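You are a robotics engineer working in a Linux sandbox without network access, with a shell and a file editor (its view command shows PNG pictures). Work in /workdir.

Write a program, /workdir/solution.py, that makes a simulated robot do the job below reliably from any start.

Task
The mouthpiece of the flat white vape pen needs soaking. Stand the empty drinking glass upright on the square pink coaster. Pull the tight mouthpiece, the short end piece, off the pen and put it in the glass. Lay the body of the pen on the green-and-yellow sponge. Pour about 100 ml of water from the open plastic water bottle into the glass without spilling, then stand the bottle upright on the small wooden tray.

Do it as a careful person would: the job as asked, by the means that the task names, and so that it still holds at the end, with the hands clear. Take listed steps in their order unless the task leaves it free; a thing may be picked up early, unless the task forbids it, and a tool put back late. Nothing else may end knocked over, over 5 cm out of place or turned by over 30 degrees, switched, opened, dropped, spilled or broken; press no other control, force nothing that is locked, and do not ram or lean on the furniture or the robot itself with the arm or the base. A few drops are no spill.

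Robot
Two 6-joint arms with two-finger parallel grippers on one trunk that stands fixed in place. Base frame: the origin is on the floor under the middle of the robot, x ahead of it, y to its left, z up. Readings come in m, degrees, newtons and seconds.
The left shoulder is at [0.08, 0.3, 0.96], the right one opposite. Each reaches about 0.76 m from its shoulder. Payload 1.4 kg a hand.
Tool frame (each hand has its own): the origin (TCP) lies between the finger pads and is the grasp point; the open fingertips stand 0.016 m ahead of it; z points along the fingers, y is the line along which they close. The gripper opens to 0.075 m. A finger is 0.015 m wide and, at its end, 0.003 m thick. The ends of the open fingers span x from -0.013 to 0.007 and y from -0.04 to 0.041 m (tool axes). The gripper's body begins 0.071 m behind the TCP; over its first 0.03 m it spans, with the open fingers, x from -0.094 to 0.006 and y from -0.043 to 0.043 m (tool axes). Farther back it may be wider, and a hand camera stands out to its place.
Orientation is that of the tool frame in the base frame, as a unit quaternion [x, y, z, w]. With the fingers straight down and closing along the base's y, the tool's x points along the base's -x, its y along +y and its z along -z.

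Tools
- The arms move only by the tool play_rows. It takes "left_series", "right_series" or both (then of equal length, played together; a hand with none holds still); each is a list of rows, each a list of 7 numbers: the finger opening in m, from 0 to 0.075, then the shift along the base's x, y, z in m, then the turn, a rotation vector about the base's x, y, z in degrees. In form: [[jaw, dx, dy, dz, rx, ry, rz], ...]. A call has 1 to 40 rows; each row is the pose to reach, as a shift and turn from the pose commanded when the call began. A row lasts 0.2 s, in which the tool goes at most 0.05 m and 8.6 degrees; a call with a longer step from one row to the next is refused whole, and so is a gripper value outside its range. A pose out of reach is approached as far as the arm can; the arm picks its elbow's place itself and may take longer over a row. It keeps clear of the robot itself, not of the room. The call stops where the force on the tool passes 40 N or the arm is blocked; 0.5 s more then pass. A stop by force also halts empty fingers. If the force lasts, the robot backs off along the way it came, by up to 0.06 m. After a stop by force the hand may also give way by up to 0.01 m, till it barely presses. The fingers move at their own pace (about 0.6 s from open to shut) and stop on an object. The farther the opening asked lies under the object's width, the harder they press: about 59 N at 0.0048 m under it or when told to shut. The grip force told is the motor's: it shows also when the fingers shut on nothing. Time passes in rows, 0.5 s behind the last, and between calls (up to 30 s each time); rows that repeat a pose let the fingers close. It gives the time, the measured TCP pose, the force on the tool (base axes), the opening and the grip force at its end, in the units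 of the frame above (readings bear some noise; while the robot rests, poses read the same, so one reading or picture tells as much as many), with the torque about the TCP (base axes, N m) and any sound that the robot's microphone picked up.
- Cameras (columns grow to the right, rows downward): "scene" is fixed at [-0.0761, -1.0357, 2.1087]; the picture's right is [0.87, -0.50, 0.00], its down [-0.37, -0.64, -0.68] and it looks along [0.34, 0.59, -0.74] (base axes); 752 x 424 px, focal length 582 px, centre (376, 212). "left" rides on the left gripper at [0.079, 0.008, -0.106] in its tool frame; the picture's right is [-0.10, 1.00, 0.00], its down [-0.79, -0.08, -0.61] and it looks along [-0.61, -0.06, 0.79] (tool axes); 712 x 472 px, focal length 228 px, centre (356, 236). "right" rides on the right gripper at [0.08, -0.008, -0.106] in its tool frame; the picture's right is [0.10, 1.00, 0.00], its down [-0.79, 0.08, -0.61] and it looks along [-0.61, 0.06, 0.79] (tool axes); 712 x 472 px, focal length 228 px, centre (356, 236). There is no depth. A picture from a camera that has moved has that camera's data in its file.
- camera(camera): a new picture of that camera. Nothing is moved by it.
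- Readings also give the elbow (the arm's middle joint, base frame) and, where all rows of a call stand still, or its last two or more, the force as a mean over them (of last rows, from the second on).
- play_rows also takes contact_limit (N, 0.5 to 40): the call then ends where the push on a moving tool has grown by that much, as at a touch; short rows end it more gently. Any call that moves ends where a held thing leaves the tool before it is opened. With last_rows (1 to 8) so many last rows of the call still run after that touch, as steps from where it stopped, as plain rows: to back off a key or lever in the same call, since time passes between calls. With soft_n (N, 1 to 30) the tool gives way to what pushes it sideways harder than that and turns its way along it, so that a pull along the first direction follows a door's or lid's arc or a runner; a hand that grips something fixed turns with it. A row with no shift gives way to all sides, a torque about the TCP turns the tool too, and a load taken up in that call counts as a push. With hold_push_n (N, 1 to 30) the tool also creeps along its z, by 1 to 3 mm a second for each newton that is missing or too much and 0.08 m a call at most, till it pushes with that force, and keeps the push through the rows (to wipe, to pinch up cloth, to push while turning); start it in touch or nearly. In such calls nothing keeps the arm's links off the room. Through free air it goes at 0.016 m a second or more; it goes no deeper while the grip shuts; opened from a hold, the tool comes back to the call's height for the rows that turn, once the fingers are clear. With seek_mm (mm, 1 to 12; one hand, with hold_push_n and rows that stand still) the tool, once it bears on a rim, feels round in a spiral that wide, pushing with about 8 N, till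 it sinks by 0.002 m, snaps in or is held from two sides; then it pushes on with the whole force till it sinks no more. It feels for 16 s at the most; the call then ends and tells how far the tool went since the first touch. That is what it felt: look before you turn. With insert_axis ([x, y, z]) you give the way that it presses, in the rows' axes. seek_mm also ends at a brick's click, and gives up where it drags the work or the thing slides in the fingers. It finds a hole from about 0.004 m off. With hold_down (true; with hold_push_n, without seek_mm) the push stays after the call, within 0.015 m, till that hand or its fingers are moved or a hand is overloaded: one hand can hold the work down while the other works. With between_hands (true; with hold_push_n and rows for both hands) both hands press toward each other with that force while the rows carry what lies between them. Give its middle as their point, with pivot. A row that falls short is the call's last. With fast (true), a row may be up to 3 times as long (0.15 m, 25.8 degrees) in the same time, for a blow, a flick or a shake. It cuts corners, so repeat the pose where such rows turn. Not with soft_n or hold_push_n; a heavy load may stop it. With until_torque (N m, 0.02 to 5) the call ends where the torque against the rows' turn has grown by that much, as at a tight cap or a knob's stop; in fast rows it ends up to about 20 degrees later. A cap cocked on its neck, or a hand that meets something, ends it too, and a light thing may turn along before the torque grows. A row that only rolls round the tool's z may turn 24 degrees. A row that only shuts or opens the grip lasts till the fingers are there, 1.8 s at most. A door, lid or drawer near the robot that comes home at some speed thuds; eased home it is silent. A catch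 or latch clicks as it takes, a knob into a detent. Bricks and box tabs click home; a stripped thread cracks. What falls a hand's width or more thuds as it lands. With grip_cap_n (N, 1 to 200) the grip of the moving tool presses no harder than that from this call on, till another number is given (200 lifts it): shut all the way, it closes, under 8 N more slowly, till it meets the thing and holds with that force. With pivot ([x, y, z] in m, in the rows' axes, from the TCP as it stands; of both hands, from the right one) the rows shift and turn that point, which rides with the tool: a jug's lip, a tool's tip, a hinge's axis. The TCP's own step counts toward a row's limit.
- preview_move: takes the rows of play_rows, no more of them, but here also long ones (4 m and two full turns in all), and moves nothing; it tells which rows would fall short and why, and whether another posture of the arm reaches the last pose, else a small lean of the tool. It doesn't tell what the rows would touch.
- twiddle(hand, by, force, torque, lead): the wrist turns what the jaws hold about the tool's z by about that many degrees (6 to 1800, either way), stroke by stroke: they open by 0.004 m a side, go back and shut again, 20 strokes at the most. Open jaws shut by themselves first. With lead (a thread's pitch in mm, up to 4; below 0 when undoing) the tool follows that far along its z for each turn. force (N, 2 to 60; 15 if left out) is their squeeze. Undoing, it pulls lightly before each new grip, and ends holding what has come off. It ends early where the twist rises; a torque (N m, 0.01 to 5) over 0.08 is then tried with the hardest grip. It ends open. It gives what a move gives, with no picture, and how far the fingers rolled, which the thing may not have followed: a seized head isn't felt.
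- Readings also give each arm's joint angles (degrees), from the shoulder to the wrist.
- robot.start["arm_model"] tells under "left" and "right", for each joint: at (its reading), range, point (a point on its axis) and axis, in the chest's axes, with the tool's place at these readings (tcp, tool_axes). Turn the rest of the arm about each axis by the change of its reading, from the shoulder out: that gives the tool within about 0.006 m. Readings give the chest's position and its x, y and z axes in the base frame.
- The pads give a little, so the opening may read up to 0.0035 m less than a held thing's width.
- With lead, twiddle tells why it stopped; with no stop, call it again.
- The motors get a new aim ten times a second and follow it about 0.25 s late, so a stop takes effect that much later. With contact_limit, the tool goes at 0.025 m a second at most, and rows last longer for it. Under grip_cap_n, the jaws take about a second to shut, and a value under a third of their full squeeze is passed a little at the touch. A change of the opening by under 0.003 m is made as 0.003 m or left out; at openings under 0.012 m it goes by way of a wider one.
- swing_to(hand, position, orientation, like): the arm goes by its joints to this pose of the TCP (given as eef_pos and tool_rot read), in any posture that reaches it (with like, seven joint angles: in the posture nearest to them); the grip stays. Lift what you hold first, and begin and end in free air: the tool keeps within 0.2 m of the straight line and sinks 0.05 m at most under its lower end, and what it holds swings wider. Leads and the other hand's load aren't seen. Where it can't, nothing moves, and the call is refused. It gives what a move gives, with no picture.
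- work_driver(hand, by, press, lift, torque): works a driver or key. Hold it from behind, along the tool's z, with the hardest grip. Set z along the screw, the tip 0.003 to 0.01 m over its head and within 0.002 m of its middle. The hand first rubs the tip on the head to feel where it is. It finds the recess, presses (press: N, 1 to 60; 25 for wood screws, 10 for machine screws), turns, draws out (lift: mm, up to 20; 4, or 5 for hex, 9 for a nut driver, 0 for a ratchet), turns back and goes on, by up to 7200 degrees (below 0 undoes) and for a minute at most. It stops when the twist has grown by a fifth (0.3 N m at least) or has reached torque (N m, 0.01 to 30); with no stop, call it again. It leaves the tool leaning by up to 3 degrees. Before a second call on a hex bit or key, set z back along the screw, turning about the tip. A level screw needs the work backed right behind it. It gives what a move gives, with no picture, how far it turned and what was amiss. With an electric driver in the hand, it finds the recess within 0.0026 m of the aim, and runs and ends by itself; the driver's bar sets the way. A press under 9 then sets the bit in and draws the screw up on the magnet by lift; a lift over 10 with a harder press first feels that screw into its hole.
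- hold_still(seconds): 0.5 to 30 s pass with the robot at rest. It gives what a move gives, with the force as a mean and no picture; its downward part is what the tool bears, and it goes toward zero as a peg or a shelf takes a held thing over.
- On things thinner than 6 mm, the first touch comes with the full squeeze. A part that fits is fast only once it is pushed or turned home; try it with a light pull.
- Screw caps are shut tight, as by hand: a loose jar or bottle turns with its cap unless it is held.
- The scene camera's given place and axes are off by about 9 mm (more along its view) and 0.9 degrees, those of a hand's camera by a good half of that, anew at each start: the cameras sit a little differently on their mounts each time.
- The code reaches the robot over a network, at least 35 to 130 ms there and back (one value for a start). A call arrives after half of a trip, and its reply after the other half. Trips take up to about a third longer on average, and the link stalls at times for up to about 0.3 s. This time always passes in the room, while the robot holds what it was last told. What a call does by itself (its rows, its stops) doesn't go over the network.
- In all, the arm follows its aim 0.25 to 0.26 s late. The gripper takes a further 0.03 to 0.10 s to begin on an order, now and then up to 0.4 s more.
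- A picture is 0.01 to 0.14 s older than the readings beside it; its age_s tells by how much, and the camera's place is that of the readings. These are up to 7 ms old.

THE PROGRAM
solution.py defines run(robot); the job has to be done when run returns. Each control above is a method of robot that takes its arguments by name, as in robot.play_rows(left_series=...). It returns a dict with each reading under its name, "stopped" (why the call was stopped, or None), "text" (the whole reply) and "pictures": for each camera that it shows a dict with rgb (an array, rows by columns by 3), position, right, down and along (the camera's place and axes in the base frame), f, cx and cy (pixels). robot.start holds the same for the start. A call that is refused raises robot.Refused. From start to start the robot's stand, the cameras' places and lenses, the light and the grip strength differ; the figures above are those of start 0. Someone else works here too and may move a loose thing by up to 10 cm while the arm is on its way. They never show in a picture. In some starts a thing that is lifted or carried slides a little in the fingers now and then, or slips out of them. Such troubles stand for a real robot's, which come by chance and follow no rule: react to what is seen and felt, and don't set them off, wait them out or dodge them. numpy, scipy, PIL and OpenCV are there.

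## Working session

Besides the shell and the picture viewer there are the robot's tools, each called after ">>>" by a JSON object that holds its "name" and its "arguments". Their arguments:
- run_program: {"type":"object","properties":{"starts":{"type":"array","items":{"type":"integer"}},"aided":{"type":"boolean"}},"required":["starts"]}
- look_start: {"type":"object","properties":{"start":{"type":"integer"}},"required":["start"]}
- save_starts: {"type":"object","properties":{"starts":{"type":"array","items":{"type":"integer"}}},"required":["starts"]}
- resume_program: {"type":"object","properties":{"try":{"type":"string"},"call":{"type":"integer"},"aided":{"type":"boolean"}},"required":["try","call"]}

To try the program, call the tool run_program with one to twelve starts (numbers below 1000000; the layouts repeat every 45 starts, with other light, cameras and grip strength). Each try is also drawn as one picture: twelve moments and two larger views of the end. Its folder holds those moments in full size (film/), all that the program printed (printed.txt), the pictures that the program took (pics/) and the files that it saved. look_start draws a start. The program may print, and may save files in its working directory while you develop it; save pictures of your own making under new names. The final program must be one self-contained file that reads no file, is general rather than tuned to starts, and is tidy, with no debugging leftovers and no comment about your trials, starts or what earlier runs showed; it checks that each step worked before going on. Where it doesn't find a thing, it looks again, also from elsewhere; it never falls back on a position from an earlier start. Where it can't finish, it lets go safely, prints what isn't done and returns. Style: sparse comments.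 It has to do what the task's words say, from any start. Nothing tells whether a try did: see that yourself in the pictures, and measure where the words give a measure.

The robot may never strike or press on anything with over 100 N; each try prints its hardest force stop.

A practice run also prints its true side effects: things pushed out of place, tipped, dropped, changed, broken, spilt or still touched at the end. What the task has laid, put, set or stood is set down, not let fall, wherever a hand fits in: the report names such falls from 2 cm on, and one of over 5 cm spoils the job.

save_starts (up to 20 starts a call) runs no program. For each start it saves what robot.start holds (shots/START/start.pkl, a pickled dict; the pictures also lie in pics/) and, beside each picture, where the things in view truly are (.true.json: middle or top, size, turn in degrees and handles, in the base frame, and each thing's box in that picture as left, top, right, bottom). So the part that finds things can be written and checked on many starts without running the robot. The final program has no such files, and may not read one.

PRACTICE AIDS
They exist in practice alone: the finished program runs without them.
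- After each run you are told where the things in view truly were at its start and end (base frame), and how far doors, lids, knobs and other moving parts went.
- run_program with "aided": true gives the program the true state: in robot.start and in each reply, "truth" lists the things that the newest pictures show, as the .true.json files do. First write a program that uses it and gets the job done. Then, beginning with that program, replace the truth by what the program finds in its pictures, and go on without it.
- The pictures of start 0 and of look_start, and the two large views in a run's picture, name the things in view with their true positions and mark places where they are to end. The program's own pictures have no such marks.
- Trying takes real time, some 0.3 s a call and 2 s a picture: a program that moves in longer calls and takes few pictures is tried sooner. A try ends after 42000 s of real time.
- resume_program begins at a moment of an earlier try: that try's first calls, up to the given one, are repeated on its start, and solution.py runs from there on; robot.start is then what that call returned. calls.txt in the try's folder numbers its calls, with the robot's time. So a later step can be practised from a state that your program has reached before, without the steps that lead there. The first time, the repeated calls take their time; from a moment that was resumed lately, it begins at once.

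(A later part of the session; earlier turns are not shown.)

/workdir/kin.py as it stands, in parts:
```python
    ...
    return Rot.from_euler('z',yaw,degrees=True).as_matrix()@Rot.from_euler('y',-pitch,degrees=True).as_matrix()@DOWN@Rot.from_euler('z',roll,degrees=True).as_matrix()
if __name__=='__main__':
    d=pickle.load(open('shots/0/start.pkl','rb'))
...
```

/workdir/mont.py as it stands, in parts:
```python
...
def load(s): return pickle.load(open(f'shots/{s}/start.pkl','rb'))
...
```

>>> {"name": "run_program", "arguments": {"starts": [3,2], "aided": true}}

```text
start 3: the program ran to its end; ended at 75 s after 72 calls; force stops 0; side effects: none; picture: runs/005_start3/film.png
truly, at the start (base frame, m): drinking glass middle [0.48, -0.22, 0.796], turned -90.0 degrees; coaster middle [0.61, -0.1, 0.752], turned -90.0 degrees; vape pen middle [0.459, 0.282, 0.756], turned 68.0 degrees; vape mouthpiece middle [0.509, 0.262, 0.756], turned 68.0 degrees; sponge middle [0.45, -0.09, 0.766]; water bottle middle [0.62, -0.26, 0.856], turned -90.0 degrees; wooden tray middle [0.48, -0.35, 0.756], turned 0.0 degrees; end of the coiled cable middle [0.396, 0.368, 0.756], turned -79.0 degrees; studio headphones middle [0.482, 0.095, 0.792], turned -66.0 degrees; headphone cable middle [0.393, 0.3, 0.655]; B5 piano key middle [0.655, 0.306, 0.792], turned to -0.0 degrees (shut 0.0, open 3.0); A5 piano key middle [0.656, 0.331, 0.792], turned to -0.0 degrees (shut 0.0, open 3.0); G5 piano key middle [0.657, 0.357, 0.792], turned to -0.0 degrees (shut 0.0, open 3.0); C6 piano key middle [0.664, 0.285, 0.792], turned to -0.0 degrees (shut 0.0, open 3.0); F5 piano key middle [0.657, 0.382, 0.792], turned to -0.0 degrees (shut 0.0, open 3.0); chequered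 mouse pad middle [0.534, 0.522, 0.751], turned -91.0 degrees
truly, at the end (base frame, m): drinking glass middle [0.48, -0.22, 0.796], turned -90.0 degrees; coaster middle [0.61, -0.1, 0.752], turned -90.0 degrees; vape pen middle [0.459, 0.282, 0.756], turned 68.0 degrees; vape mouthpiece middle [0.509, 0.262, 0.756], turned 68.0 degrees; sponge middle [0.45, -0.09, 0.766]; water bottle middle [0.62, -0.26, 0.856], turned -90.0 degrees; wooden tray middle [0.48, -0.35, 0.756], turned 0.0 degrees; end of the coiled cable middle [0.396, 0.368, 0.756], turned -79.0 degrees; computer mouse middle [0.504, 0.563, 0.763], turned -89.0 degrees; chequered mouse pad middle [0.534, 0.522, 0.751], turned -91.0 degrees; menu mouse button middle [0.537, 0.55, 0.764], slid to -0.0 (shut 0.0, open 0.001); main mouse button middle [0.537, 0.577, 0.763], slid to -0.0 (shut 0.0, open 0.001); headphone cable middle [0.393, 0.3, 0.655]; second shift key middle [0.486, 0.675, 0.757], slid to -0.0 (shut 0.0, open 0.001); enter key middle [0.504, 0.67, 0.758], slid to -0.0 (shut 0.0, open 0.001); backslash key middle [0.521, 0.662, 0.759], slid to -0.0 (shut 0.0, open 0.001)
truly, parts that move: B5 piano key turns from 0 (shut) to 3 (open) degrees: -0 at the start, -0 to -0 on the way, -0 at the end; A5 piano key turns from 0 (shut) to 3 (open) degrees: -0 at the start, -0 to -0 on the way, -0 at the end; G5 piano key turns from 0 (shut) to 3 (open) degrees: -0 at the start, -0 to -0 on the way, -0 at the end; C6 piano key turns from 0 (shut) to 3 (open) degrees: -0 at the start, -0 to -0 on the way, -0 at the end; F5 piano key turns from 0 (shut) to 3 (open) degrees: -0 at the start, -0 to -0 on the way, -0 at the end; E5 piano key turns from 0 (shut) to 3 (open) degrees: -0 at the start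, -0 to -0 on the way, -0 at the end; menu mouse button slides from 0 (shut) to 1 (open) mm: -0 at the start, -0 to -0 on the way, -0 at the end; main mouse button slides from 0 (shut) to 1 (open) mm: -0 at the start, -0 to -0 on the way, -0 at the end
1, -0.07]
8 left [-4.1932 -2.0001  3.0795] [ 0.5  0.3 -0.7] [-2.1, -0.5, -1.9] [0.02, -0.03, 0.0]
8 right [-7.5159  1.8957  3.2201] [ 0.4 -0.1  0.4] [-0.1, -1.4, 1.5] [-0.02, 0.02, 0.01]
9 left [-1.1284 -0.7602  3.2142] [-0.1  0.2 -0.2] [-3.0, 0.0, -0.1] [-0.04, 0.08, -0.07]
9 right [ 0.9063  3.5871 -2.4587] [ 0.1  0.  -0.1] [-2.4, -0.5, -2.2] [0.01, -0.04, 0.0]
10 left [ 7.435  -0.4462 -4.87  ] [-0.3 -0.9  0.5] [2.8, 0.2, 1.6] [0.02, -0.05, -0.04]
10 right [ 0.4349 -0.8654  0.076 ] [-0.3 -0.2 -0.2] [-1.5, 0.3, -2.6] [0.02, -0.02, -0.08]
11 left [-5.2915  0.7905  3.4614] [-0.1  0.9  0.2] [-4.6, 1.6, -1.8] [-0.06, 0.03, 0.0]
11 right [ 2.3028 -1.4789 -1.1195] [-0.4  0.4  0.5] [3.2, -0.5, 1.7] [-0.09, 0.07, 0.02]
12 left [ 0.3393 -2.5067 -5.0746] [-0.1  0.2  0. ] [3.2, -0.5, 0.7] [-0.05, 0.06, 0.01]
12 right [-1.7827  1.205   0.3591] [-0.2 -0.7 -0. ] [-3.7, -0.5, -3.0] [-0.01, -0.02, 0.04]
13 left [1.9974 4.4939 3.3276] [ 0.3 -1.   0. ] [-3.8, 1.3, -2.1] [-0.01, -0.06, -0.05]
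13 right [-0.4956  0.3182  0.7602] [-0.   0.7 -0.8] [2.4, 1.6, 2.2] [0.02, 0.07, -0.02]
14 left [ 3.042   1.4474 -1.521 ] [-0.1  0.   0.6] [3.2, -0.7, 1.7] [-0.03, -0.08, 0.03]
14 right [ 2.3873 -0.3685 -0.0848] [-0.7 -0.8 -0.1] [-3.3, 0.5, -2.4] [-0.04, -0.06, -0.05]
15 left [-3.7028 -3.3173  1.6665] [ 0.2  0.4 -1.1] [1.5, -0.9, 1.3] [0.04, 0.06, -0.02]
15 right [-1.5996 -0.8633 -1.3433] [ 0.7 -0.4  0.3] [-2.7, -0.8, -2.8] [-0.02, -0.09, 0.01]
16 left [-0.4504 -0.0058 -1.4964] [-0.8  0.4  1. ] [-2.3, 1.1, -1.9] [-0.07, -0.01, 0.06]
16 right [-3.7145  3.2016  1.5539] [-0.3  0.8  0.5] [-3.9, 2.6, -2.3] [-0.05, 0.08, 0.01]
17 left [1.7338 0.7341 0.7472] [ 0.   1.  -1.1] [2.8, -0.1, 1.9] [-0.04, 0.01, -0.05]
17 right [ 3.7527 -4.5924 -2.6217] [ 0.2 -0.2 -0.3] [3.0, 0.0, 1.6] [0.0, 0.05, 0.04]
18 left [-2.0661  3.0621  0.5558] [-0.  -0.3  1. ] [-2.8, 0.8, -4.2] [0.02, -0.03, 0.05]
18 right [ 2.1513  2.2987 -1.3686] [0.3 0.5 0. ] [0.4, 1.0, -3.0] [0.05, -0.06, -0.03]
19 left [ 1.3681 -2.6633  1.3013] [-0.6  0.3 -0.2] [1.2, 0.9, 1.4] [-0.04, 0.09, 0.04]
19 right [-5.5794  1.8013  1.805 ] [-0.1  0.2  0.7] [-2.5, 1.5, -2.4] [0.01, 0.05, 0.04]
20 left [ 1.1934 -3.3293 -0.6942] [ 0.   0.3 -0.7] [3.1, -1.1, 1.8] [-0.01, 0.02, -0.04]
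20 right [ 2.6627 -4.242   4.1818] [-0.1 -0.7 -1.4] [-4.8, 0.6, -3.0] [-0.04, -0.04, -0.03]
21 left [-0.2066  0.473  -0.1053] [ 0.3 -0.2  0.5] [-1.1, -1.9, -0.4] [0.0, -0.02, 0.02]
21 right [1.2081 4.9682 0.5943] [ 0.2 -0.8  1.1] [-3.3, 0.7, -2.0] [-0.01, -0.01, 0.06]

start 2: the program ran to its end; ended at 78 s after 72 calls; force stops 0; side effects: none; picture: runs/005_start2/film.png
truly, at the start (base frame, m): drinking glass middle [0.48, -0.17, 0.796], turned -90.0 degrees; coaster middle [0.61, -0.05, 0.752], turned -90.0 degrees; vape pen middle [0.459, 0.332, 0.756], turned 68.0 degrees; vape mouthpiece middle [0.509, 0.312, 0.756], turned 68.0 degrees; sponge middle [0.45, -0.04, 0.766]; water bottle middle [0.62, -0.21, 0.856], turned -90.0 degrees; wooden tray middle [0.48, -0.3, 0.756], turned 0.0 degrees; end of the coiled cable middle [0.396, 0.418, 0.756], turned -79.0 degrees; studio headphones middle [0.482, 0.145, 0.792], turned -66.0 degrees; headphone cable middle [0.393, 0.35, 0.655]; B5 piano key middle [0.655, 0.356, 0.792], turned to -0.0 degrees (shut 0.0, open 3.0); C6 piano key middle [0.664, 0.335, 0.792], turned to -0.0 degrees (shut 0.0, open 3.0); A5 piano key middle [0.656, 0.381, 0.792], turned to -0.0 degrees (shut 0.0, open 3.0); G5 piano key middle [0.657, 0.407, 0.792], turned to -0.0 degrees (shut 0.0, open 3.0); F5 piano key middle [0.657, 0.432, 0.792], turned to -0.0 degrees (shut 0.0, open 3.0); A sharp 5 piano key middle [0.692, 0.366, 0.798], turned to -0.0 degrees (shut 0.0, open 3.0)
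truly, at the end (base frame, m): drinking glass middle [0.48, -0.17, 0.796], turned -90.0 degrees; coaster middle [0.61, -0.05, 0.752], turned -90.0 degrees; vape pen middle [0.459, 0.332, 0.756], turned 68.0 degrees; vape mouthpiece middle [0.509, 0.312, 0.756], turned 68.0 degrees; sponge middle [0.45, -0.04, 0.766]; water bottle middle [0.62, -0.21, 0.856], turned -90.0 degrees; wooden tray middle [0.48, -0.3, 0.756], turned 0.0 degrees; end of the coiled cable middle [0.396, 0.418, 0.756], turned -79.0 degrees; headphone cable middle [0.393, 0.35, 0.655]; studio headphones middle [0.482, 0.145, 0.792], turned -66.0 degrees; computer mouse middle [0.504, 0.613, 0.763], turned -89.0 degrees; chequered mouse pad middle [0.534, 0.572, 0.751], turned -91.0 degrees; menu mouse button middle [0.537, 0.6, 0.764], slid to -0.0 (shut 0.0, open 0.001); main mouse button middle [0.537, 0.627, 0.763], slid to -0.0 (shut 0.0, open 0.001); G5 piano key middle [0.657, 0.407, 0.792], turned to -0.0 degrees (shut 0.0, open 3.0); A5 piano key middle [0.656, 0.381, 0.792], turned to -0.0 degrees (shut 0.0, open 3.0)
truly, parts that move: B5 piano key turns from 0 (shut) to 3 (open) degrees: -0 at the start, -0 to -0 on the way, -0 at the end; C6 piano key turns from 0 (shut) to 3 (open) degrees: -0 at the start, -0 to -0 on the way, -0 at the end; A5 piano key turns from 0 (shut) to 3 (open) degrees: -0 at the start, -0 to -0 on the way, -0 at the end; G5 piano key turns from 0 (shut) to 3 (open) degrees: -0 at the start, -0 to -0 on the way, -0 at the end; F5 piano key turns from 0 (shut) to 3 (open) degrees: -0 at the start, -0 to -0 on the way, -0 at the end; A sharp 5 piano key turns from 0 (shut) to 3 (open) degrees: -0 at the start, -0 to -0 on the way, -0 at the end; E5 piano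 key turns from 0 (shut) to 3 (open) degrees: -0 at the start, -0 to -0 on the way, -0 at the end; D5 piano key turns from 0 (shut) to 3 (open) degrees: -0 at the start, -0 to -0 on the way, -0 at the end
.07, -0.02, -0.06]
8 left [-0.9932 -1.1001  4.8795] [ 0.8 -0.6 -1. ] [-2.9, 0.0, -1.7] [0.03, -0.05, -0.03]
8 right [-2.8159  1.6957  3.2201] [ 0.5 -0.2  0.1] [0.4, -0.3, 2.1] [0.07, 0.04, 0.03]
9 left [ 0.3716 -3.2602  3.1142] [-0.5 -0.6 -0.2] [-7.0, -1.4, -3.1] [-0.01, -0.03, -0.03]
9 right [-0.5937  2.8871 -3.6587] [-0.1 -0.1 -0.4] [-2.4, -0.4, -2.0] [0.06, 0.02, -0.01]
10 left [ 4.235   3.5538 -6.17  ] [0.5 0.4 1.1] [0.4, 0.5, 1.0] [-0.02, -0.04, 0.05]
10 right [ 0.9349 -1.9654  1.176 ] [-0.7 -0.5  0.3] [-3.6, -0.2, -3.4] [0.0, -0.03, -0.08]
11 left [-4.5915 -2.1095  7.0614] [-0.6 -0.3 -0.3] [-5.4, 2.4, -1.8] [-0.09, -0.04, 0.0]
11 right [ 1.2028 -2.7789 -1.2195] [-0.   0.7  0.4] [2.3, -0.5, 2.5] [-0.08, 0.03, 0.01]
12 left [ 1.3393 -0.5067 -9.1746] [0.5 0.8 0.2] [4.1, -1.3, 0.2] [-0.06, 0.08, 0.02]
12 right [-1.7827  4.805   1.2591] [-0.2 -0.6 -0. ] [-0.6, 0.1, 0.1] [0.03, 0.02, 0.07]
13 left [0.9974 5.5939 7.0276] [ 0.8 -1.   0.1] [-2.7, 2.0, -0.4] [0.04, -0.03, -0.03]
13 right [ 1.1044 -1.5818 -0.8398] [ 0.1  0.4 -0.8] [0.7, -0.1, 0.5] [0.06, 0.05, -0.01]
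14 left [ 2.442  -1.9526 -4.021 ] [-0.1  0.5  0.4] [3.0, -0.7, 1.5] [0.0, -0.02, 0.08]
14 right [-1.5127 -0.1685 -0.7848] [-0.5 -0.5 -0. ] [-4.1, 1.7, -2.8] [0.0, -0.01, -0.01]
15 left [-3.3028 -2.1173  0.4665] [ 0.2 -0.1 -0.7] [2.2, -0.6, 1.6] [-0.02, 0.07, -0.03]
15 right [ 0.0004 -1.0633  0.6567] [ 0.4 -0.3  0.3] [-2.8, -1.3, -3.5] [0.04, -0.04, 0.04]
16 left [-1.1504  1.0942  1.5036] [-0.6 -0.   0.6] [-2.2, 0.5, -1.7] [-0.04, 0.01, 0.0]
16 right [-1.9145  1.4016  1.5539] [-0.4  0.3  0.2] [-1.0, -0.2, 0.6] [-0.04, 0.11, 0.01]
17 left [ 1.9338 -0.5659 -0.6528] [-0.   0.8 -1.2] [2.4, -1.2, 2.0] [-0.01, 0.01, -0.02]
17 right [ 2.3527 -0.5924 -4.3217] [0.3 0.3 0.2] [8.2, 0.3, 3.9] [0.0, 0.06, 0.07]
18 left [-1.0661  3.1621  0.9558] [-0.4 -0.4  1.2] [-3.8, 0.2, -3.1] [0.01, -0.03, 0.08]
18 right [ 1.7513 -0.3013  0.7314] [ 1.   0.7 -0.3] [1.1, 0.8, -1.1] [0.04, -0.06, -0.06]
19 left [ 1.3681 -2.9633 -1.2987] [-0.4  0.7  0.1] [2.4, -0.3, 1.7] [-0.01, 0.06, 0.02]
19 right [-4.8794  2.9013  2.205 ] [-0.6  0.3  1. ] [-2.6, 0.3, -2.7] [0.02, 0.07, 0.07]
20 left [-1.1066 -1.8293  0.4058] [ 0.7  0.4 -0.6] [1.0, -1.0, 1.2] [0.06, 0.05, -0.05]
20 right [ 1.7627 -6.242   1.1818] [ 0.  -0.6 -1.3] [-5.1, -0.1, -3.3] [-0.03, -0.04, -0.08]
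21 left [-0.5066 -0.427   1.7947] [-0.  -1.1  0.2] [-3.3, -1.8, -0.7] [-0.04, 0.01, 0.02]
21 right [1.6081 6.0682 0.2943] [ 0.  -0.4  1.3] [-3.7, 2.0, -2.3] [0.02, -0.05, 0.04]
```

```bash
cd /workdir; cat > show.py <<'E'
import pickle,sys,numpy as np,cv2
def grid(ims,cols=2,scale=1,out='v/m.png',labels=None):
    ims=[cv2.resize(np.ascontiguousarray(i),None,fx=scale,fy=scale,interpolation=cv2.INTER_CUBIC if scale>1 else cv2.INTER_AREA) for i in ims]
    H=max(i.shape[0] for i in ims);W=max(i.shape[1] for i in ims)
    M=np.zeros((H*((len(ims)+cols-1)//cols),W*cols,3),np.uint8)
    for k,i in enumerate(ims):
        if i.ndim==2: i=np.dstack([i]*3)
        i=i.copy()
        if labels: cv2.putText(i,str(labels[k]),(4,14),0,0.45,(255,255,0),1)
        M[k//cols*H:k//cols*H+i.shape[0],k%cols*W:k%cols*W+i.shape[1]]=i
    cv2.imwrite('/workdir/'+out,M[...,::-1])
if __name__=='__main__':
    L=pickle.load(open(sys.argv[1]+'/log.pkl','rb'))['log']
    idx=[int(a) for a in sys.argv[2].split(',')]
    grid([L[i]['pic']['rgb'][::-1,::-1] if L[i]['cam']!='scene' else L[i]['pic']['rgb'] for i in idx],cols=int(sys.argv[3]) if len(sys.argv)>3 else 2,scale=float(sys.argv[4]) if len(sys.argv)>4 else 1,labels=[f"{i} {L[i]['cam']} {L[i]['tag']}" for i in idx])
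E
python3 show.py runs/005_start3 2,3,4,5,6,7
```

```text
(no output)
```

View /workdir/v/m.png

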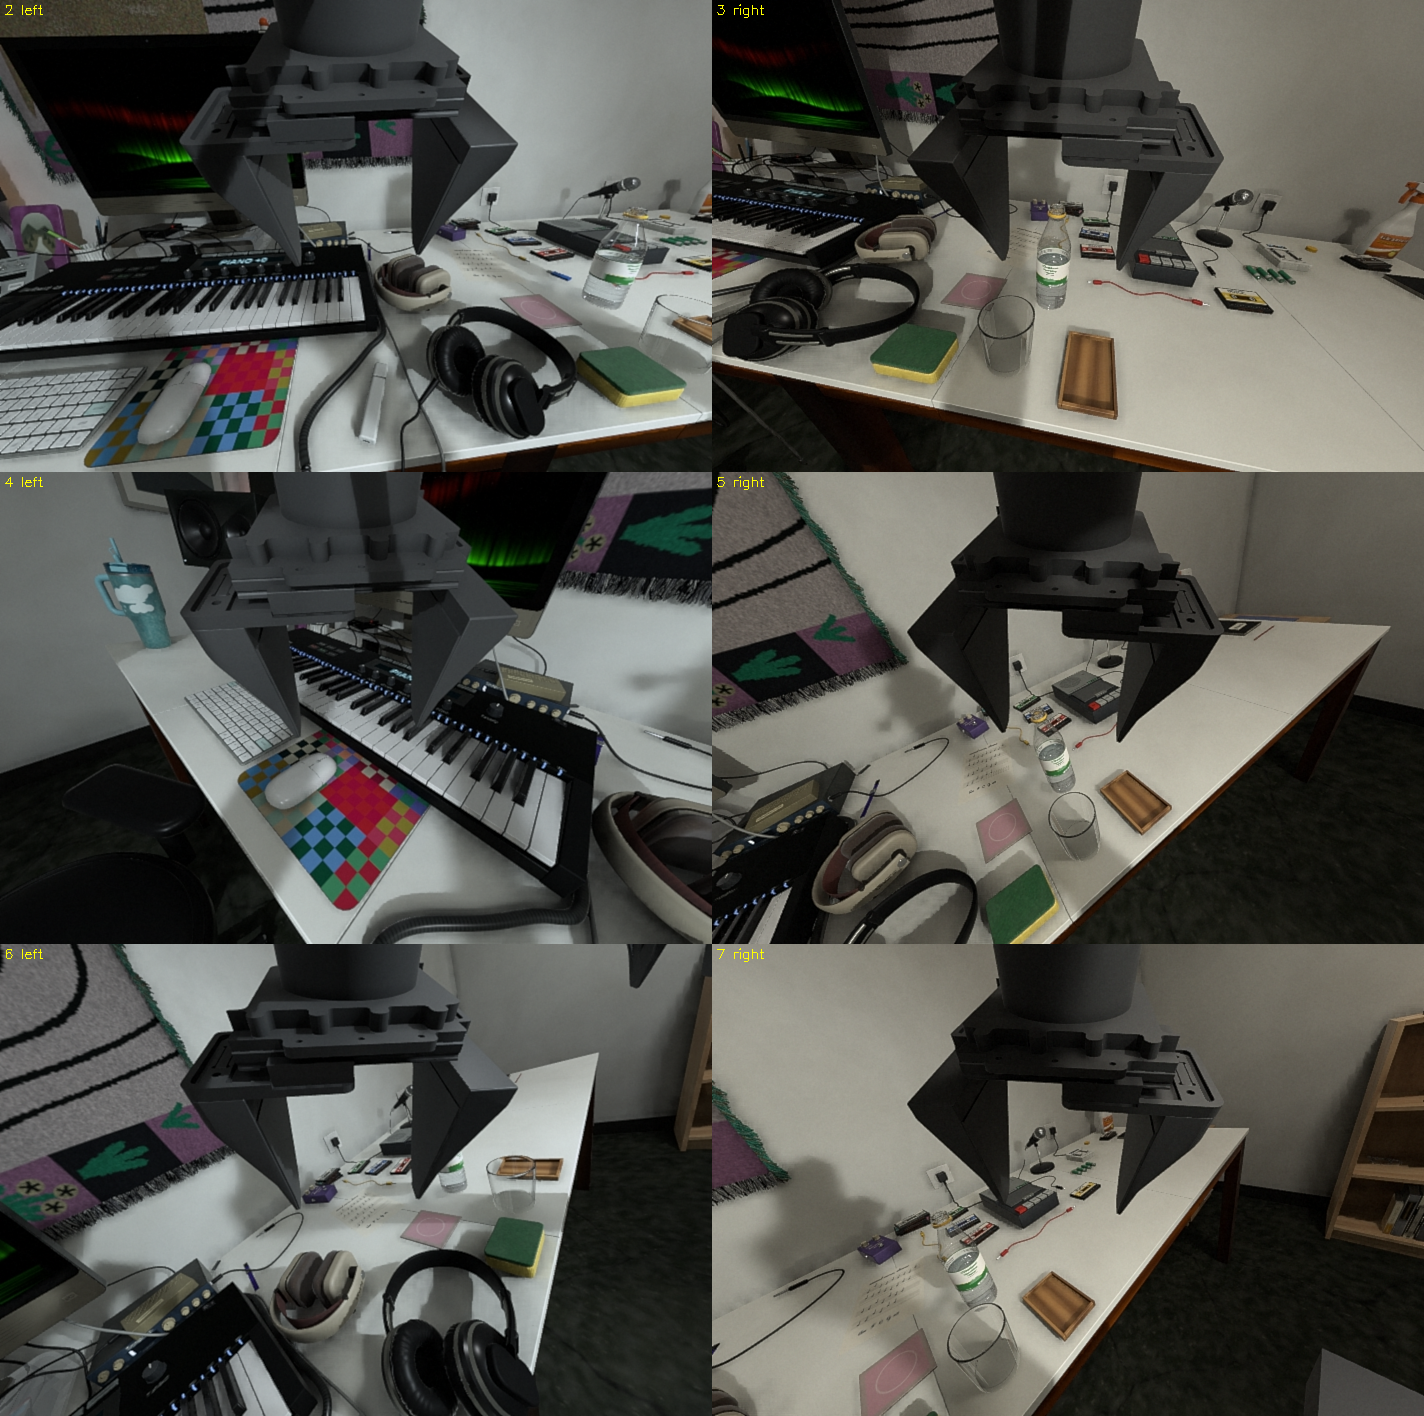

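```bash
cd /workdir; cat > ba.py <<'E'
import numpy as np, pickle, cv2, sys, itertools, time
from scipy.spatial.transform import Rotation as Rot
import scipy.sparse as sp
from kin import *
np.set_printoptions(precision=2,suppress=True,linewidth=170)
def camR(p):
    return Rot.from_matrix(np.array([p['right'],p['down'],p['along']]).T).as_matrix()
def feats(p):
    g=cv2.cvtColor(p['rgb'],cv2.COLOR_RGB2GRAY); m=np.full(g.shape,255,np.uint8)
    if g.shape[0]==472: cv2.fillPoly(m,[np.array([[215,471],[175,330],[270,190],[440,190],[545,330],[500,471]])],0)
    g=(255*(g/255.)**0.7).astype(np.uint8)
    k,d=cv2.SIFT_create(1500,contrastThreshold=0.02,enable_precise_upscale=True).detectAndCompute(g,m)
    d=np.sqrt(d/d.sum(1,keepdims=True))
    return np.array([a.pt for a in k]),d
def norm(p,uv): return (uv+0.5-[p['cx'],p['cy']])/p['f']
def tracks(P):
    F=[feats(p) for p in P]; par={}
    def find(a):
        while par.setdefault(a,a)!=a: a=par[a]
        return a
    for i,j in itertools.combinations(range(len(P)),2):
        S=F[i][1]@F[j][1].T
        b=S.argmax(1); s1=S.max(1); back=S.argmax(0); S[np.arange(len(b)),b]=-1; s2=S.max(1)
        ok=(np.sqrt(np.maximum(2-2*s1,0))<0.75*np.sqrt(2-2*s2))&(back[b]==np.arange(len(b)))
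        a=np.nonzero(ok)[0]; b=b[a]
        if len(a)<20: continue
        xa=norm(P[i],F[i][0][a]); xb=norm(P[j],F[j][0][b])
        E,inl=cv2.findEssentialMat(xa,xb,np.eye(3),cv2.USAC_MAGSAC,0.999,1.5/228)
        if inl is None or inl.sum()<20: continue
        for u,v in zip(a[inl.ravel()>0],b[inl.ravel()>0]): par[find((i,u))]=find((j,v))
    T={}
    for a in list(par): T.setdefault(find(a),[]).append(a)
    ci=[];pi=[];xy=[];n=0
    for t in T.values():
        if len(t)<3 or len({a for a,_ in t})<len(t): continue
        for a,u in t: ci.append(a);pi.append(n);xy.append(norm(P[a],F[a][0][u]))
        n+=1
    return np.array(ci),np.array(pi),np.array(xy)
def triang(R,t,ci,pi,xy):
    d=np.einsum('nij,nj->ni',R[ci],np.c_[xy,np.ones(len(xy))]); d/=np.linalg.norm(d,axis=1)[:,None]
    M=np.eye(3)-d[:,:,None]*d[:,None,:]; n=pi.max()+1
    A=np.zeros((n,3,3));b=np.zeros((n,3)); np.add.at(A,pi,M); np.add.at(b,pi,np.einsum('nij,nj->ni',M,t[ci]))
    X=np.linalg.solve(A+1e-4*np.eye(3),(b+1e-4*np.array([0.8,0,0.75]))[...,None])[...,0]
    return X
def solve(poses,sig,ci,pi,xy,th=None,X=None,scales=(20,10,5,3,2,1.5,1,1,.7,.7,.7,.7,.7,.7),verbose=False):
    th=np.zeros(len(sig)) if th is None else th.copy()
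    R,t,K=poses(th)
    if X is None: X=triang(R,t,ci,pi,xy)
    n=len(X);nc=len(R)
    for sc in scales:
        R,t,K=poses(th); D=np.zeros((nc,10,len(th)))
        for k in range(len(th)):
            e=th.copy();e[k]+=1e-6; R2,t2,K2=poses(e); W=(R2@R.transpose(0,2,1))
            D[:,:3,k]=np.stack([W[:,2,1],W[:,0,2],W[:,1,0]],1)*1e6; D[:,3:6,k]=(t2-t)*1e6; D[:,6:,k]=(K2-K)*1e6
        V=X[pi]-t[ci]; C=np.einsum('nji,nj->ni',R[ci],V); z=np.maximum(C[:,2],0.03)
        r2=(xy**2).sum(1,keepdims=True); Kc=K[ci]
        r=(C[:,:2]/z[:,None]-xy*(1+Kc[:,:1]+Kc[:,1:2]*r2)-Kc[:,2:4])*228
        e=np.linalg.norm(r,axis=1); w=(C[:,2]>0.05)/np.sqrt(1+(e/sc)**2)/0.5*np.where(e>6*sc,0.05,1)
        Jc=np.zeros((len(z),2,3));Jc[:,0,0]=Jc[:,1,1]=1/z;Jc[:,:,2]=-C[:,:2]/z[:,None]**2
        JX=228*Jc@R[ci].transpose(0,2,1)
        Jp=np.concatenate([np.cross(JX,V[:,None,:]),-JX,-228*xy[:,:,None],-228*(xy*r2)[:,:,None],np.broadcast_to(-228*np.eye(2),(len(z),2,2))],2)
        JX=JX*w[:,None,None];Jp=Jp*w[:,None,None];rw=r*w[:,None]
        rows=np.arange(2*len(z)).reshape(-1,2,1)
        Js=sp.csr_matrix((Jp.ravel(),(np.broadcast_to(rows,Jp.shape).ravel(),np.broadcast_to(ci[:,None,None]*10+np.arange(10),Jp.shape).ravel())),shape=(2*len(z),10*nc))
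        Jx=sp.csr_matrix((JX.ravel(),(np.broadcast_to(rows,JX.shape).ravel(),np.broadcast_to(pi[:,None,None]*3+np.arange(3),JX.shape).ravel())),shape=(2*len(z),3*n))
        A=np.zeros((n,3,3));np.add.at(A,pi,JX.transpose(0,2,1)@JX);Ai=sp.bsr_matrix((np.linalg.inv(A+100*np.eye(3)),np.arange(n),np.arange(n+1)))
        Wm=Js.T@Jx; gx=Jx.T@rw.ravel(); Dm=D.reshape(10*nc,-1)
        S=Dm.T@(Js.T@Js-Wm@Ai@Wm.T).toarray()@Dm+np.diag(1/sig**2); g=Dm.T@(Js.T@rw.ravel()-Wm@(Ai@gx))+th/sig**2
        dth=-np.linalg.solve(S,g); X=X-(Ai@(gx+Wm.T@(Dm@dth))).reshape(-1,3); th+=dth
        if verbose: print(sc,np.median(e),(e<1).mean())
    return th,X,e,np.sqrt(np.diag(np.linalg.inv(S)))
def load(run):
    d=pickle.load(open(run+'/log.pkl','rb')); L=[l for l in d['log'] if l['cam']!='scene']
    try: T=pickle.load(open(run+'/tracks.pkl','rb'))
    except: T=tracks([l['pic'] for l in L]); pickle.dump(T,open(run+'/tracks.pkl','wb'))
    return d,L,T
if __name__=='__main__':
    t0=time.time(); d,L,(ci,pi,xy)=load(sys.argv[1]); print(len(ci),pi.max(),np.bincount(ci),time.time()-t0)
    R0=np.array([camR(l['pic']) for l in L]);t0=np.array([l['pic']['position'] for l in L]);side=np.array([l['cam']=='right' for l in L])*1;n=len(L)
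    def poses(th):
        a=th[:6*n].reshape(n,6); return Rot.from_rotvec(a[:,:3]).as_matrix()@R0,t0+a[:,3:],th[6*n:].reshape(2,4)[side]
    sig=np.r_[np.tile([.06]*3+[.01]*3,n),[.02,.02,.02,.02]*2]
    th,X,e,sd=solve(poses,sig,ci,pi,xy,scales=(40,30,20,10,5,3,2,1.5,1,1,.7,.7,.7,.7,.7,.7))
    print(np.median(e),(e<1).mean(),th[6*n:]*100,sd[6*n:]*100)
    a=th[:6*n].reshape(n,6)
    for s in(0,1):
        for i in np.nonzero(side==s)[0][:12]:
            Rt=Rot.from_quat(L[i]['r'][L[i]['cam']+'_tool_rot']).as_matrix()
            print(i,L[i]['cam'],'world',np.degrees(a[i,:3]),a[i,3:]*1000,'tool',np.degrees(Rt.T@a[i,:3]),Rt.T@a[i,3:]*1000,np.round(L[i]['r'][L[i]['cam']+'_joint angles'])[J])
    pickle.dump((poses(th),X),open(sys.argv[1]+'/free.pkl','wb'))
E
python3 ba.py runs/005_start3
```

```text
9218 2056 [125 116 302 296 194 217 179  15 216 164 247 227 232 347 145 201  98 212 178 201 192 288  59 152 224 109 155 150 134 355 248 131 246 168 318 354  82 225 217  65 251 195
 249 194 178  47 156 164] 13.39913034439087
0.015256231698048931 0.977110002169668 [-99.87  -0.02  -5.77 -16.68 -99.86  -0.02  26.99 -16.32] [0.03 0.01 1.08 1.09 0.04 0.01 1.12 1.1 ]
0 left world [ -2.2  -26.47   1.97] [ 9.52  0.17 13.88] tool [  2.13 -26.49  -1.83] [ -9.66   0.11 -13.78] [-0. 27. 92. 61. 90. -0.]
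2 left world [ 0.1  -0.85 -0.01] [0.39 0.03 0.4 ] tool [-0.09 -0.85  0.05] [-0.52  0.03 -0.2 ] [-0. -2. 96. 61. 90. -0.]
4 left world [-16.46 -15.75 -22.08] [-20.   -97.97 -18.92] tool [27.48  2.27 15.7 ] [ 88.24 -50.68  -1.25] [-19.  30.  73.  64.  95.  28.]
6 left world [16.43 -3.44 18.8 ] [ 1.48 15.37  1.41] tool [-19.04  13.97  -8.8 ] [ 9.58 12.13 -1.25] [ 25.  20.  71.  62.  99. -23.]
8 left world [ 8.76 12.34 13.35] [-4.14  8.6  -5.11] tool [-14.14  13.    -6.19] [7.13 8.13 0.5 ] [ 31.  -8.  96.  54. 103.  19.]
10 left world [ -8.89   0.22 -13.93] [ 6.61 -6.56 11.05] tool [13.73  4.6   7.98] [-8.11 -9.29 -7.53] [ -5. -17. 119.  49.  97.  18.]
12 left world [-18.81  -8.2  -25.51] [-18.02 -35.87 -21.73] tool [23.75 16.74 15.09] [45.06  0.43  7.3 ] [-14.  15.  91.  51.  94.  44.]
14 left world [  5.39 -10.11   9.25] [5.64 6.35 3.53] tool [-12.88  -1.36  -7.  ] [ 0.09  9.03 -1.74] [ -3.  30.  58.  74.  88. -49.]
16 left world [-1.71 10.38 -4.3 ] [-3.22 -2.99 -5.66] tool [ 0.64 11.23  1.58] [ 6.84 -0.78  1.99] [ -1.  -5. 132.   9.  87.  18.]
18 left world [15.89  0.12 24.83] [ -6.32  13.68 -11.41] tool [-24.42  11.43 -11.92] [17.56  6.56  2.39] [ 21. -16. 114.  47.  87. -14.]
20 left world [-12.27 -16.07 -15.35] [25.41 34.06 32.2 ] tool [22.42 -1.27 11.85] [-47.04   3.12 -24.91] [ -2.  -1. 112.  57.  92.  42.]
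22 left world [-30.72  15.44 -28.5 ] [ -9.2  -30.37  -6.62] tool [ 3.14 43.98  7.08] [31.01 -0.64 -9.43] [ -9.  33.  57.  49. 101.  60.]
1 right world [ 16.85 -19.64   2.32] [32.2  37.72 78.37] tool [-16.7  -19.79  -2.2 ] [-32.5   36.99 -78.59] [ 0. 27. 93. 60. 90. -0.]
3 right world [ 8.95  0.54 11.03] [28.11 -6.86 28.64] tool [-12.7    0.5   -6.38] [-37.37  -6.99 -14.58] [ 0. -2. 97. 60. 90. -0.]
5 right world [14.24  4.73 19.76] [-5.05 10.9   0.96] tool [-11.79  17.82 -12.61] [10.59  5.2  -2.44] [12.  0. 77. 80. 92. 53.]
7 right world [23.52  4.69 35.46] [-8.2  18.42  2.95] tool [-21.    30.28 -21.78] [17.33  5.22 -9.37] [  0. -20. 103.  70. 100.  54.]
9 right world [-10.93  -8.7  -22.54] [ 13.95 -52.07 -34.72] tool [23.15  9.3   8.97] [ 54.27 -31.46  13.28] [ 28.  -2.  88.  56.  83. -30.]
11 right world [ 7.72 -9.13  0.92] [ 43.63 -69.7  -10.86] tool [-6.78 -9.89  0.29] [-32.66 -74.54  16.02] [22.  4. 84. 78. 91. 15.]
13 right world [13.05 -3.45 13.59] [ 39.35 -65.97 -16.33] tool [-15.77   4.   -10.1 ] [-57.   -51.16  17.34] [ 2.  3. 87. 74. 83. 24.]
15 right world [20.09  4.21 29.43] [-15.24  31.63  13.23] tool [-29.38   8.86 -18.59] [ 15.67  22.36 -25.74] [-23.   2.  78.  72.  94.  -3.]
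17 right world [16.7  -4.57 17.  ] [-19.27  40.37  17.11] tool [-21.49  -1.37 -11.18] [ 20.78  35.19 -24.97] [-12.  15.  77.  71.  91.  -0.]
19 right world [17.94  3.28 25.85] [ 3.76 27.4  32.73] tool [-23.76  12.41 -16.8 ] [ -5.08  29.05 -31.09] [-30.  -2.  86.  73.  84.  -4.]
21 right world [ 5.07 -3.35  4.19] [-0.    2.74  2.2 ] tool [-6.75 -0.69 -2.93] [ 0.37  3.11 -1.6 ] [ 19.  -9. 100.  69.  87.  38.]
23 right world [  6.28 -20.83 -12.59] [ 22.34 -21.59   7.  ] tool [ 11.22 -18.86  12.26] [ -3.81 -31.39  -3.86] [ 16.   2.  91.  75.  90. -24.]
```

```bash
cd /workdir; python3 - <<'E'
s=open('ba.py').read()
s=s.replace("r=(C[:,:2]/z[:,None]-xy*(1+Kc[:,:1]+Kc[:,1:2]*r2)-Kc[:,2:4])*228","pr=C[:,:2]/z[:,None]; gain=1+Kc[:,:1]+Kc[:,1:2]*r2; r=(pr*gain+Kc[:,2:4]-xy)*228")
s=s.replace("JX=228*Jc@R[ci]","JX=228*gain[:,:,None]*Jc@R[ci]")
s=s.replace("-228*xy[:,:,None],-228*(xy*r2)[:,:,None],np.broadcast_to(-228*np.eye(2)","228*xy[:,:,None],228*(xy*r2)[:,:,None],np.broadcast_to(228*np.eye(2)")
open('ba.py','w').write(s)
E
python3 ba.py runs/005_start3
```

```text
9218 2056 [125 116 302 296 194 217 179  15 216 164 247 227 232 347 145 201  98 212 178 201 192 288  59 152 224 109 155 150 134 355 248 131 246 168 318 354  82 225 217  65 251 195
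 249 194 178  47 156 164] 0.022811174392700195
0.3016408585958813 0.8168800173573443 [ 0.26  0.16 -0.02  0.01  0.79  0.31  0.01  0.3 ] [0.07 0.03 0.05 0.07 0.1  0.03 0.05 0.07]
0 left world [-0.2 -3.7 -1.2] [-5.15  3.57 -3.55] tool [ 0.21 -3.69  1.22] [5.2  3.58 3.47] [-0. 27. 92. 61. 90. -0.]
2 left world [ 0.23 -3.49 -1.83] [3.9  1.21 2.77] tool [ 0.56 -3.49  1.75] [-4.7   1.2  -0.89] [-0. -2. 96. 61. 90. -0.]
4 left world [ 1.78 -3.4  -1.87] [-4.61  1.   -0.63] tool [ 1.76 -3.54  1.61] [ 2.42  4.09 -0.11] [-19.  30.  73.  64.  95.  28.]
6 left world [-2.35 -2.26 -1.5 ] [-0.81 -3.23 -3.61] tool [ 0.34 -3.55  0.33] [-0.53 -3.89  2.96] [ 25.  20.  71.  62.  99. -23.]
8 left world [-2.51 -1.94 -1.69] [ 0.18 -4.72  5.31] tool [ 2.84 -2.2  -0.05] [-3.88 -4.8  -3.52] [ 31.  -8.  96.  54. 103.  19.]
10 left world [ 0.82 -3.58 -1.88] [1.04 2.38 7.29] tool [ 1.64 -3.49  1.47] [-5.3   1.34 -5.48] [ -5. -17. 119.  49.  97.  18.]
12 left world [ 1.6  -3.37 -1.97] [-4.41 -0.19  2.49] tool [ 2.72 -2.66  1.83] [ 1.32  2.92 -3.93] [-14.  15.  91.  51.  94.  44.]
14 left world [ 0.2  -3.54 -1.39] [ 1.78  1.18 -2.59] tool [-2.37 -2.61  1.44] [0.26 1.5  2.98] [ -3.  30.  58.  74.  88. -49.]
16 left world [ 0.66 -3.25 -1.81] [-4.9   4.94  9.03] tool [ 1.74 -2.77  1.88] [ -3.99   3.5  -10.09] [ -1.  -5. 132.   9.  87.  18.]
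18 left world [-1.81 -2.75 -1.52] [ 3.35 -1.17  6.55] tool [ 0.63 -3.42  1.01] [-6.52  1.56 -3.27] [ 21. -16. 114.  47.  87. -14.]
20 left world [ 0.35 -3.65 -1.68] [-2.74  0.93  3.99] tool [ 2.6  -2.66  1.57] [ 0.56  2.08 -4.43] [ -2.  -1. 112.  57.  92.  42.]
22 left world [ 1.27 -2.95 -2.19] [-7.51 -6.05 -0.26] tool [ 3.43 -0.99  1.54] [ 6.43  3.81 -6.09] [ -9.  33.  57.  49. 101.  60.]
1 right world [-0.33  2.01  2.83] [-1.02  2.46  0.52] tool [ 0.32  2.   -2.84] [ 1.    2.46 -0.53] [ 0. 27. 93. 60. 90. -0.]
3 right world [-1.27  2.27  1.9 ] [-1.01 -0.42  1.06] tool [ 0.37  2.27 -2.26] [ 0.49 -0.42 -1.38] [ 0. -2. 97. 60. 90. -0.]
5 right world [-1.11  1.83  1.91] [-1.66 -1.48 -2.89] tool [ 1.51  1.21 -2.12] [ 0.9  -2.93  1.98] [12.  0. 77. 80. 92. 53.]
7 right world [-0.89  2.84  2.  ] [-5.03  4.73  0.81] tool [ 1.9   1.51 -2.64] [ 5.79 -0.89 -3.73] [  0. -20. 103.  70. 100.  54.]
9 right world [-1.23 -0.01  0.18] [ 6.48  0.86 -5.99] tool [ 0.31  0.95 -0.74] [ 0.68 -3.45  8.14] [ 28.  -2.  88.  56.  83. -30.]
11 right world [-0.88  1.26  2.34] [ 4.91 -2.73  3.21] tool [ 0.16  1.45 -2.39] [-5.24 -3.12 -2.14] [22.  4. 84. 78. 91. 15.]
13 right world [-1.07  1.82  2.35] [-0.38 -2.6  -1.01] tool [ 1.19  1.82 -2.3 ] [-0.42 -2.73  0.54] [ 2.  3. 87. 74. 83. 24.]
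15 right world [-0.82  3.62  1.84] [-2.63  3.01 -1.23] tool [ 0.87  2.87 -2.86] [ 3.65  1.9  -0.75] [-23.   2.  78.  72.  94.  -3.]
17 right world [-0.89  2.81  2.06] [-2.3   0.45 -2.21] tool [ 0.77  2.53 -2.44] [2.89 0.01 1.43] [-12.  15.  77.  71.  91.  -0.]
19 right world [-0.97  3.46  2.03] [-3.14  1.02 -0.33] tool [ 1.39  2.91 -2.58] [ 3.13 -0.39 -1.05] [-30.  -2.  86.  73.  84.  -4.]
21 right world [-1.03  1.17  1.85] [ 0.87 -3.46  2.21] tool [ 0.88  1.29 -1.85] [-2.46 -2.42 -2.38] [ 19.  -9. 100.  69.  87.  38.]
23 right world [-0.73  1.29  2.3 ] [10.    0.31  4.  ] tool [-0.72  1.27 -2.32] [-8.33 -6.55 -1.96] [ 16.   2.  91.  75.  90. -24.]
```

```bash
cd /workdir; cat > ba2.py <<'E'
from ba import *
def fkN(a,q,extra=None):
    n=len(q);R=np.tile(np.eye(3),(n,1,1));t=np.zeros((n,3));P=[];A=[]
    for i in range(6):
        Ri=Rot.from_rotvec(a.ax[i]*(q[:,i:i+1]-a.at[i])).as_matrix()
        P.append(R@a.pt[i]+t);A.append(R@a.ax[i])
        t=t+np.einsum('nij,nj->ni',R,a.pt[i]-Ri@a.pt[i]);R=R@Ri
    return R@a.tcp+t,R@a.R0,np.stack(P,1),np.stack(A,1)
def grav(a,q):
    p,R,P,A=fkN(a,q)
    com=[(P[:,1]+P[:,2])/2,(P[:,2]+P[:,3])/2,(P[:,3]+P[:,4])/2,P[:,5],p+R@np.array([-0.04,0,-0.09])]; m=[1.47,0.98,0.47,0.4,0.7]
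    tau=np.zeros((len(q),6))
    for j in range(1,6):
        for k in range(j-1,5): tau[:,j]+=(np.cross(com[k]-P[:,j],[0,0,-9.81*m[k]])*A[:,j]).sum(1)
    return tau
if __name__=='__main__':
  d,L,(ci,pi,xy)=load(sys.argv[1]);n=len(L)
  H=['left','right'];A=[Arm(d['model'][h]) for h in H]
  R0=np.array([camR(l['pic']) for l in L]);t0=np.array([l['pic']['position'] for l in L]);side=np.array([l['cam']=='right' for l in L])*1
  q=np.radians([np.array(l['r'][l['cam']+'_joint angles'])[J] for l in L])
  pe=np.array([l['r'][l['cam']+'_eef_pos'] for l in L]);Re=Rot.from_quat([l['r'][l['cam']+'_tool_rot'] for l in L]).as_matrix()
  base=[fkN(A[s],q[side==s]) for s in(0,1)]; tau=[grav(A[s],q[side==s]) for s in(0,1)]
  dirs=[np.sign(np.diff(q[side==s],axis=0,prepend=q[side==s][:1])) for s in(0,1)]
  for s in(0,1):
    print('fk err',np.abs(base[s][0]-pe[side==s]).max(0)*1000,'tau',tau[s].min(0),tau[s].max(0))
    m=np.einsum('nji,nj->ni',Re[side==s],(t0-pe)[side==s]);print('mount',m.mean(0)*1000,m.std(0)*1000)
  N=34
  def mk(free):
    def poses(th):
        R=R0.copy();t=t0.copy()
        for s in(0,1):
            a=th[N*s:N*s+N];k=side==s
            dq=a[:6]+a[12:18]*tau[s]+a[18:24]*dirs[s]+a[24:30]*(q[k]-q[k].mean(0))
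            if free: dq=dq+th[2*N:].reshape(n,6)[k]
            p,Rt=fkN(A[s],q[k]+dq)[:2]
            W=Rt@base[s][1].transpose(0,2,1)
            Rc=W@R0[k]; t[k]=p+np.einsum('nij,nj->ni',W,t0[k]-base[s][0])+Rt@a[9:12]
            R[k]=Rt@Rot.from_rotvec(a[6:9]).as_matrix()@Rt.transpose(0,2,1)@Rc
        return R,t,np.array([th[30:34],th[N+30:N+34]])[side]
    return poses
  z=1e-7
  for name,c,b,g,fr in [('offs',z,z,z,0),('offs+comp',.02,z,z,0),('+backlash',.02,.01,z,0),('+gain',.02,.01,.02,0),('free',.02,z,z,.004)]:
    sig=np.tile(np.r_[[.04]*6,[.008]*3,[.004]*3,[c]*6,[b]*6,[g]*6,[.003,.003,z,z]],2)
    if fr: sig=np.r_[sig,[fr]*(6*n)]
    th,X,e,sd=solve(mk(fr),sig,ci,pi,xy,scales=(40,30,20,10,5,3,2,1.5,1,1,.7,.7,.7,.7))
    print(name,np.median(e),(e<1).mean())
    for s in(0,1):
        a=th[N*s:N*s+N];print('  off',np.degrees(a[:6]),'mount',np.degrees(a[6:9]),a[9:12]*1000,'K',a[30:32]*100,'\n     comp',np.degrees(a[12:18]),'bl',np.degrees(a[18:24]),'gain',a[24:30]*100)
    if fr:
        f=np.degrees(th[2*N:].reshape(n,6))
        for s in(0,1): print(f[side==s].std(0)); print(np.c_[f[side==s],dirs[s]][:12])
E
python3 ba2.py runs/005_start3
```

```text
fk err [0.37 0.55 0.63] tau [ 0.    3.45  5.01  0.08 -0.13 -0.01] [ 0.   11.1   6.07  1.17  0.12  0.01]
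mount [  79.83    7.79 -106.21] [0.21 0.27 0.2 ]
fk err [0.53 0.45 0.72] tau [ 0.    2.67  4.96  0.06 -0.21 -0.01] [0.   9.49 6.21 1.16 0.17 0.01]
mount [  79.09   -7.87 -107.29] [0.22 0.34 0.15]
offs 0.5968312740807651 0.6683662399652853
  off [ 1.79  0.98 -0.66 -6.2  -1.31 -0.56] mount [ 0.02 -0.43 -0.03] [ 6.34  1.46 -7.46] K [-0.43 -0.19] 
     comp [ 0.  0. -0. -0.  0.  0.] bl [-0.  0. -0.  0. -0. -0.] gain [-0.  0.  0.  0. -0. -0.]
  off [-1.44  0.73  0.25 -1.21  1.82 -2.66] mount [ 0.17 -0.13  0.09] [  3.62  -6.17 -16.95] K [-0.4  -0.19] 
     comp [ 0.  0.  0. -0.  0. -0.] bl [-0. -0.  0. -0. -0.  0.] gain [-0.  0.  0. -0. -0.  0.]
offs+comp 0.5398753383399535 0.6913647211976568
  off [ 1.47  0.77 -0.3  -6.27 -1.34 -0.59] mount [-0.01 -0.31  0.  ] [ 5.27  1.34 -5.03] K [-0.48 -0.2 ] 
     comp [-0.    0.01 -0.01  0.06  1.56  3.51] bl [-0.  0. -0.  0. -0. -0.] gain [-0.  0.  0. -0. -0. -0.]
  off [-1.44  0.49 -0.95 -0.67  1.75 -2.72] mount [ 0.18 -0.    0.1 ] [  2.99  -5.63 -13.06] K [-0.4  -0.08] 
     comp [-0.    0.02  0.17 -0.06  0.96  1.39] bl [-0. -0.  0. -0. -0. -0.] gain [-0. -0.  0. -0.  0.  0.]
+backlash 0.38509961823436345 0.7957257539596442
  off [ 1.92  0.26 -0.04 -6.55 -1.34 -0.45] mount [-0.04 -0.17 -0.  ] [ 3.77  1.2  -2.58] K [-0.11 -0.  ] 
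     comp [-0.    0.03  0.02  0.35  1.23  1.01] bl [-0.13  0.   -0.02 -0.   -0.04 -0.04] gain [-0.  0.  0. -0.  0. -0.]
  off [-1.57  0.93 -0.92 -0.7   1.74 -2.75] mount [0.23 0.07 0.13] [  3.54  -4.78 -12.89] K [-0.02 -0.02] 
     comp [-0.    0.03  0.08  0.13  1.01  2.43] bl [-0.14 -0.03 -0.01  0.   -0.03 -0.03] gain [ 0.  0.  0. -0.  0. -0.]
+gain 0.3725835960571666 0.8012584074636581
  off [ 2.32  1.56 -1.29 -5.86 -1.32 -0.5 ] mount [-0.03 -0.14 -0.03] [ 3.35  1.31 -2.89] K [-0.02  0.06] 
     comp [-0.   -0.16  0.16 -0.05  2.56 -1.2 ] bl [-0.12  0.   -0.02 -0.   -0.05 -0.04] gain [-0.35  1.79 -0.91 -1.27  1.13 -0.13]
  off [-1.9   0.97 -0.65 -0.29  1.71 -2.76] mount [0.2  0.1  0.11] [  3.26  -4.94 -12.78] K [-0.1  -0.06] 
     comp [-0.   -0.05  0.07 -0.11  3.63  1.87] bl [-0.14 -0.02 -0.01  0.   -0.03 -0.03] gain [ 0.2   0.81 -0.53 -0.84  2.67  0.01]
free 0.2994830209886272 0.8180733347797787
  off [ 1.82  0.68  0.2  -6.   -1.68 -0.61] mount [-0.12 -0.14 -0.01] [ 3.78  1.49 -4.98] K [0.2  0.12] 
     comp [-0.   -0.01 -0.12  0.23  1.02  0.15] bl [-0. -0. -0. -0. -0. -0.] gain [-0. -0. -0. -0. -0. -0.]
  off [-1.69  0.37 -1.95 -0.5   1.64 -2.85] mount [0.12 0.25 0.03] [  2.3   -5.14 -10.09] K [0.23 0.11] 
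     comp [-0.    0.04  0.3  -0.01  0.64  0.09] bl [-0. -0. -0. -0. -0. -0.] gain [-0.  0. -0. -0. -0. -0.]
[0.15 0.07 0.11 0.08 0.08 0.11]
[[-0.02 -0.11  0.06  0.01 -0.01 -0.09  0.    0.    0.    0.    0.    0.  ]
 [ 0.11  0.13 -0.14 -0.01  0.04 -0.06  0.   -1.    1.    0.    1.    1.  ]
 [ 0.18 -0.    0.02  0.15 -0.07 -0.17 -1.    1.   -1.    1.    1.    1.  ]
 [-0.11 -0.04 -0.02  0.13 -0.08  0.19  1.   -1.   -1.   -1.    1.   -1.  ]
 [-0.27 -0.04 -0.11  0.09 -0.22  0.08  1.   -1.    1.   -1.    1.    1.  ]
 [ 0.03 -0.07  0.08 -0.16  0.05 -0.07 -1.   -1.    1.   -1.   -1.   -1.  ]
 [ 0.21  0.02 -0.01  0.05  0.07 -0.1  -1.    1.   -1.    1.   -1.    1.  ]
 [-0.14  0.02  0.19 -0.04  0.02  0.03  1.    1.   -1.    1.   -1.   -1.  ]
 [-0.12  0.1  -0.13  0.09 -0.05  0.09  1.   -1.    1.   -1.   -1.    1.  ]
 [-0.27  0.07 -0.04 -0.05 -0.15  0.15  1.   -1.   -1.    1.   -1.   -1.  ]
 [ 0.17 -0.12  0.04 -0.12  0.12 -0.11 -1.    1.   -1.    1.    1.    1.  ]
 [ 0.19  0.14  0.07  0.04 -0.07  0.02 -1.    1.   -1.   -1.    1.    1.  ]]
[0.11 0.07 0.06 0.04 0.12 0.05]
[[ 0.13  0.03 -0.1   0.05  0.02  0.02  0.    0.    0.    0.    0.    0.  ]
 [ 0.07  0.02 -0.09  0.05 -0.06 -0.02 -1.   -1.    1.    1.   -1.    0.  ]
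 [-0.09  0.03  0.09 -0.05  0.07 -0.05  1.    1.   -1.    1.    1.    1.  ]
 [ 0.14  0.11  0.02  0.01 -0.14  0.04 -1.   -1.    1.   -1.    1.    1.  ]
 [-0.18 -0.07  0.04 -0.02  0.2   0.06  1.    1.   -1.   -1.   -1.   -1.  ]
 [ 0.2  -0.09  0.05 -0.03  0.17 -0.01 -1.    1.   -1.    1.    1.    1.  ]
 [ 0.06  0.06 -0.07  0.03  0.09 -0.11 -1.   -1.    1.   -1.   -1.    1.  ]
 [ 0.07  0.08  0.03  0.06 -0.23  0.02 -1.   -1.   -1.   -1.    1.   -1.  ]
 [-0.11  0.02 -0.07  0.01 -0.06  0.02  1.    1.   -1.   -1.   -1.    1.  ]
 [ 0.05  0.15 -0.08  0.07 -0.08 -0.01 -1.   -1.    1.    1.   -1.   -1.  ]
 [-0.08 -0.07  0.05 -0.01  0.14  0.02  1.   -1.    1.   -1.    1.    1.  ]
 [ 0.1  -0.12  0.01 -0.03 -0.01  0.03 -1.    1.   -1.    1.    1.   -1.  ]]
```

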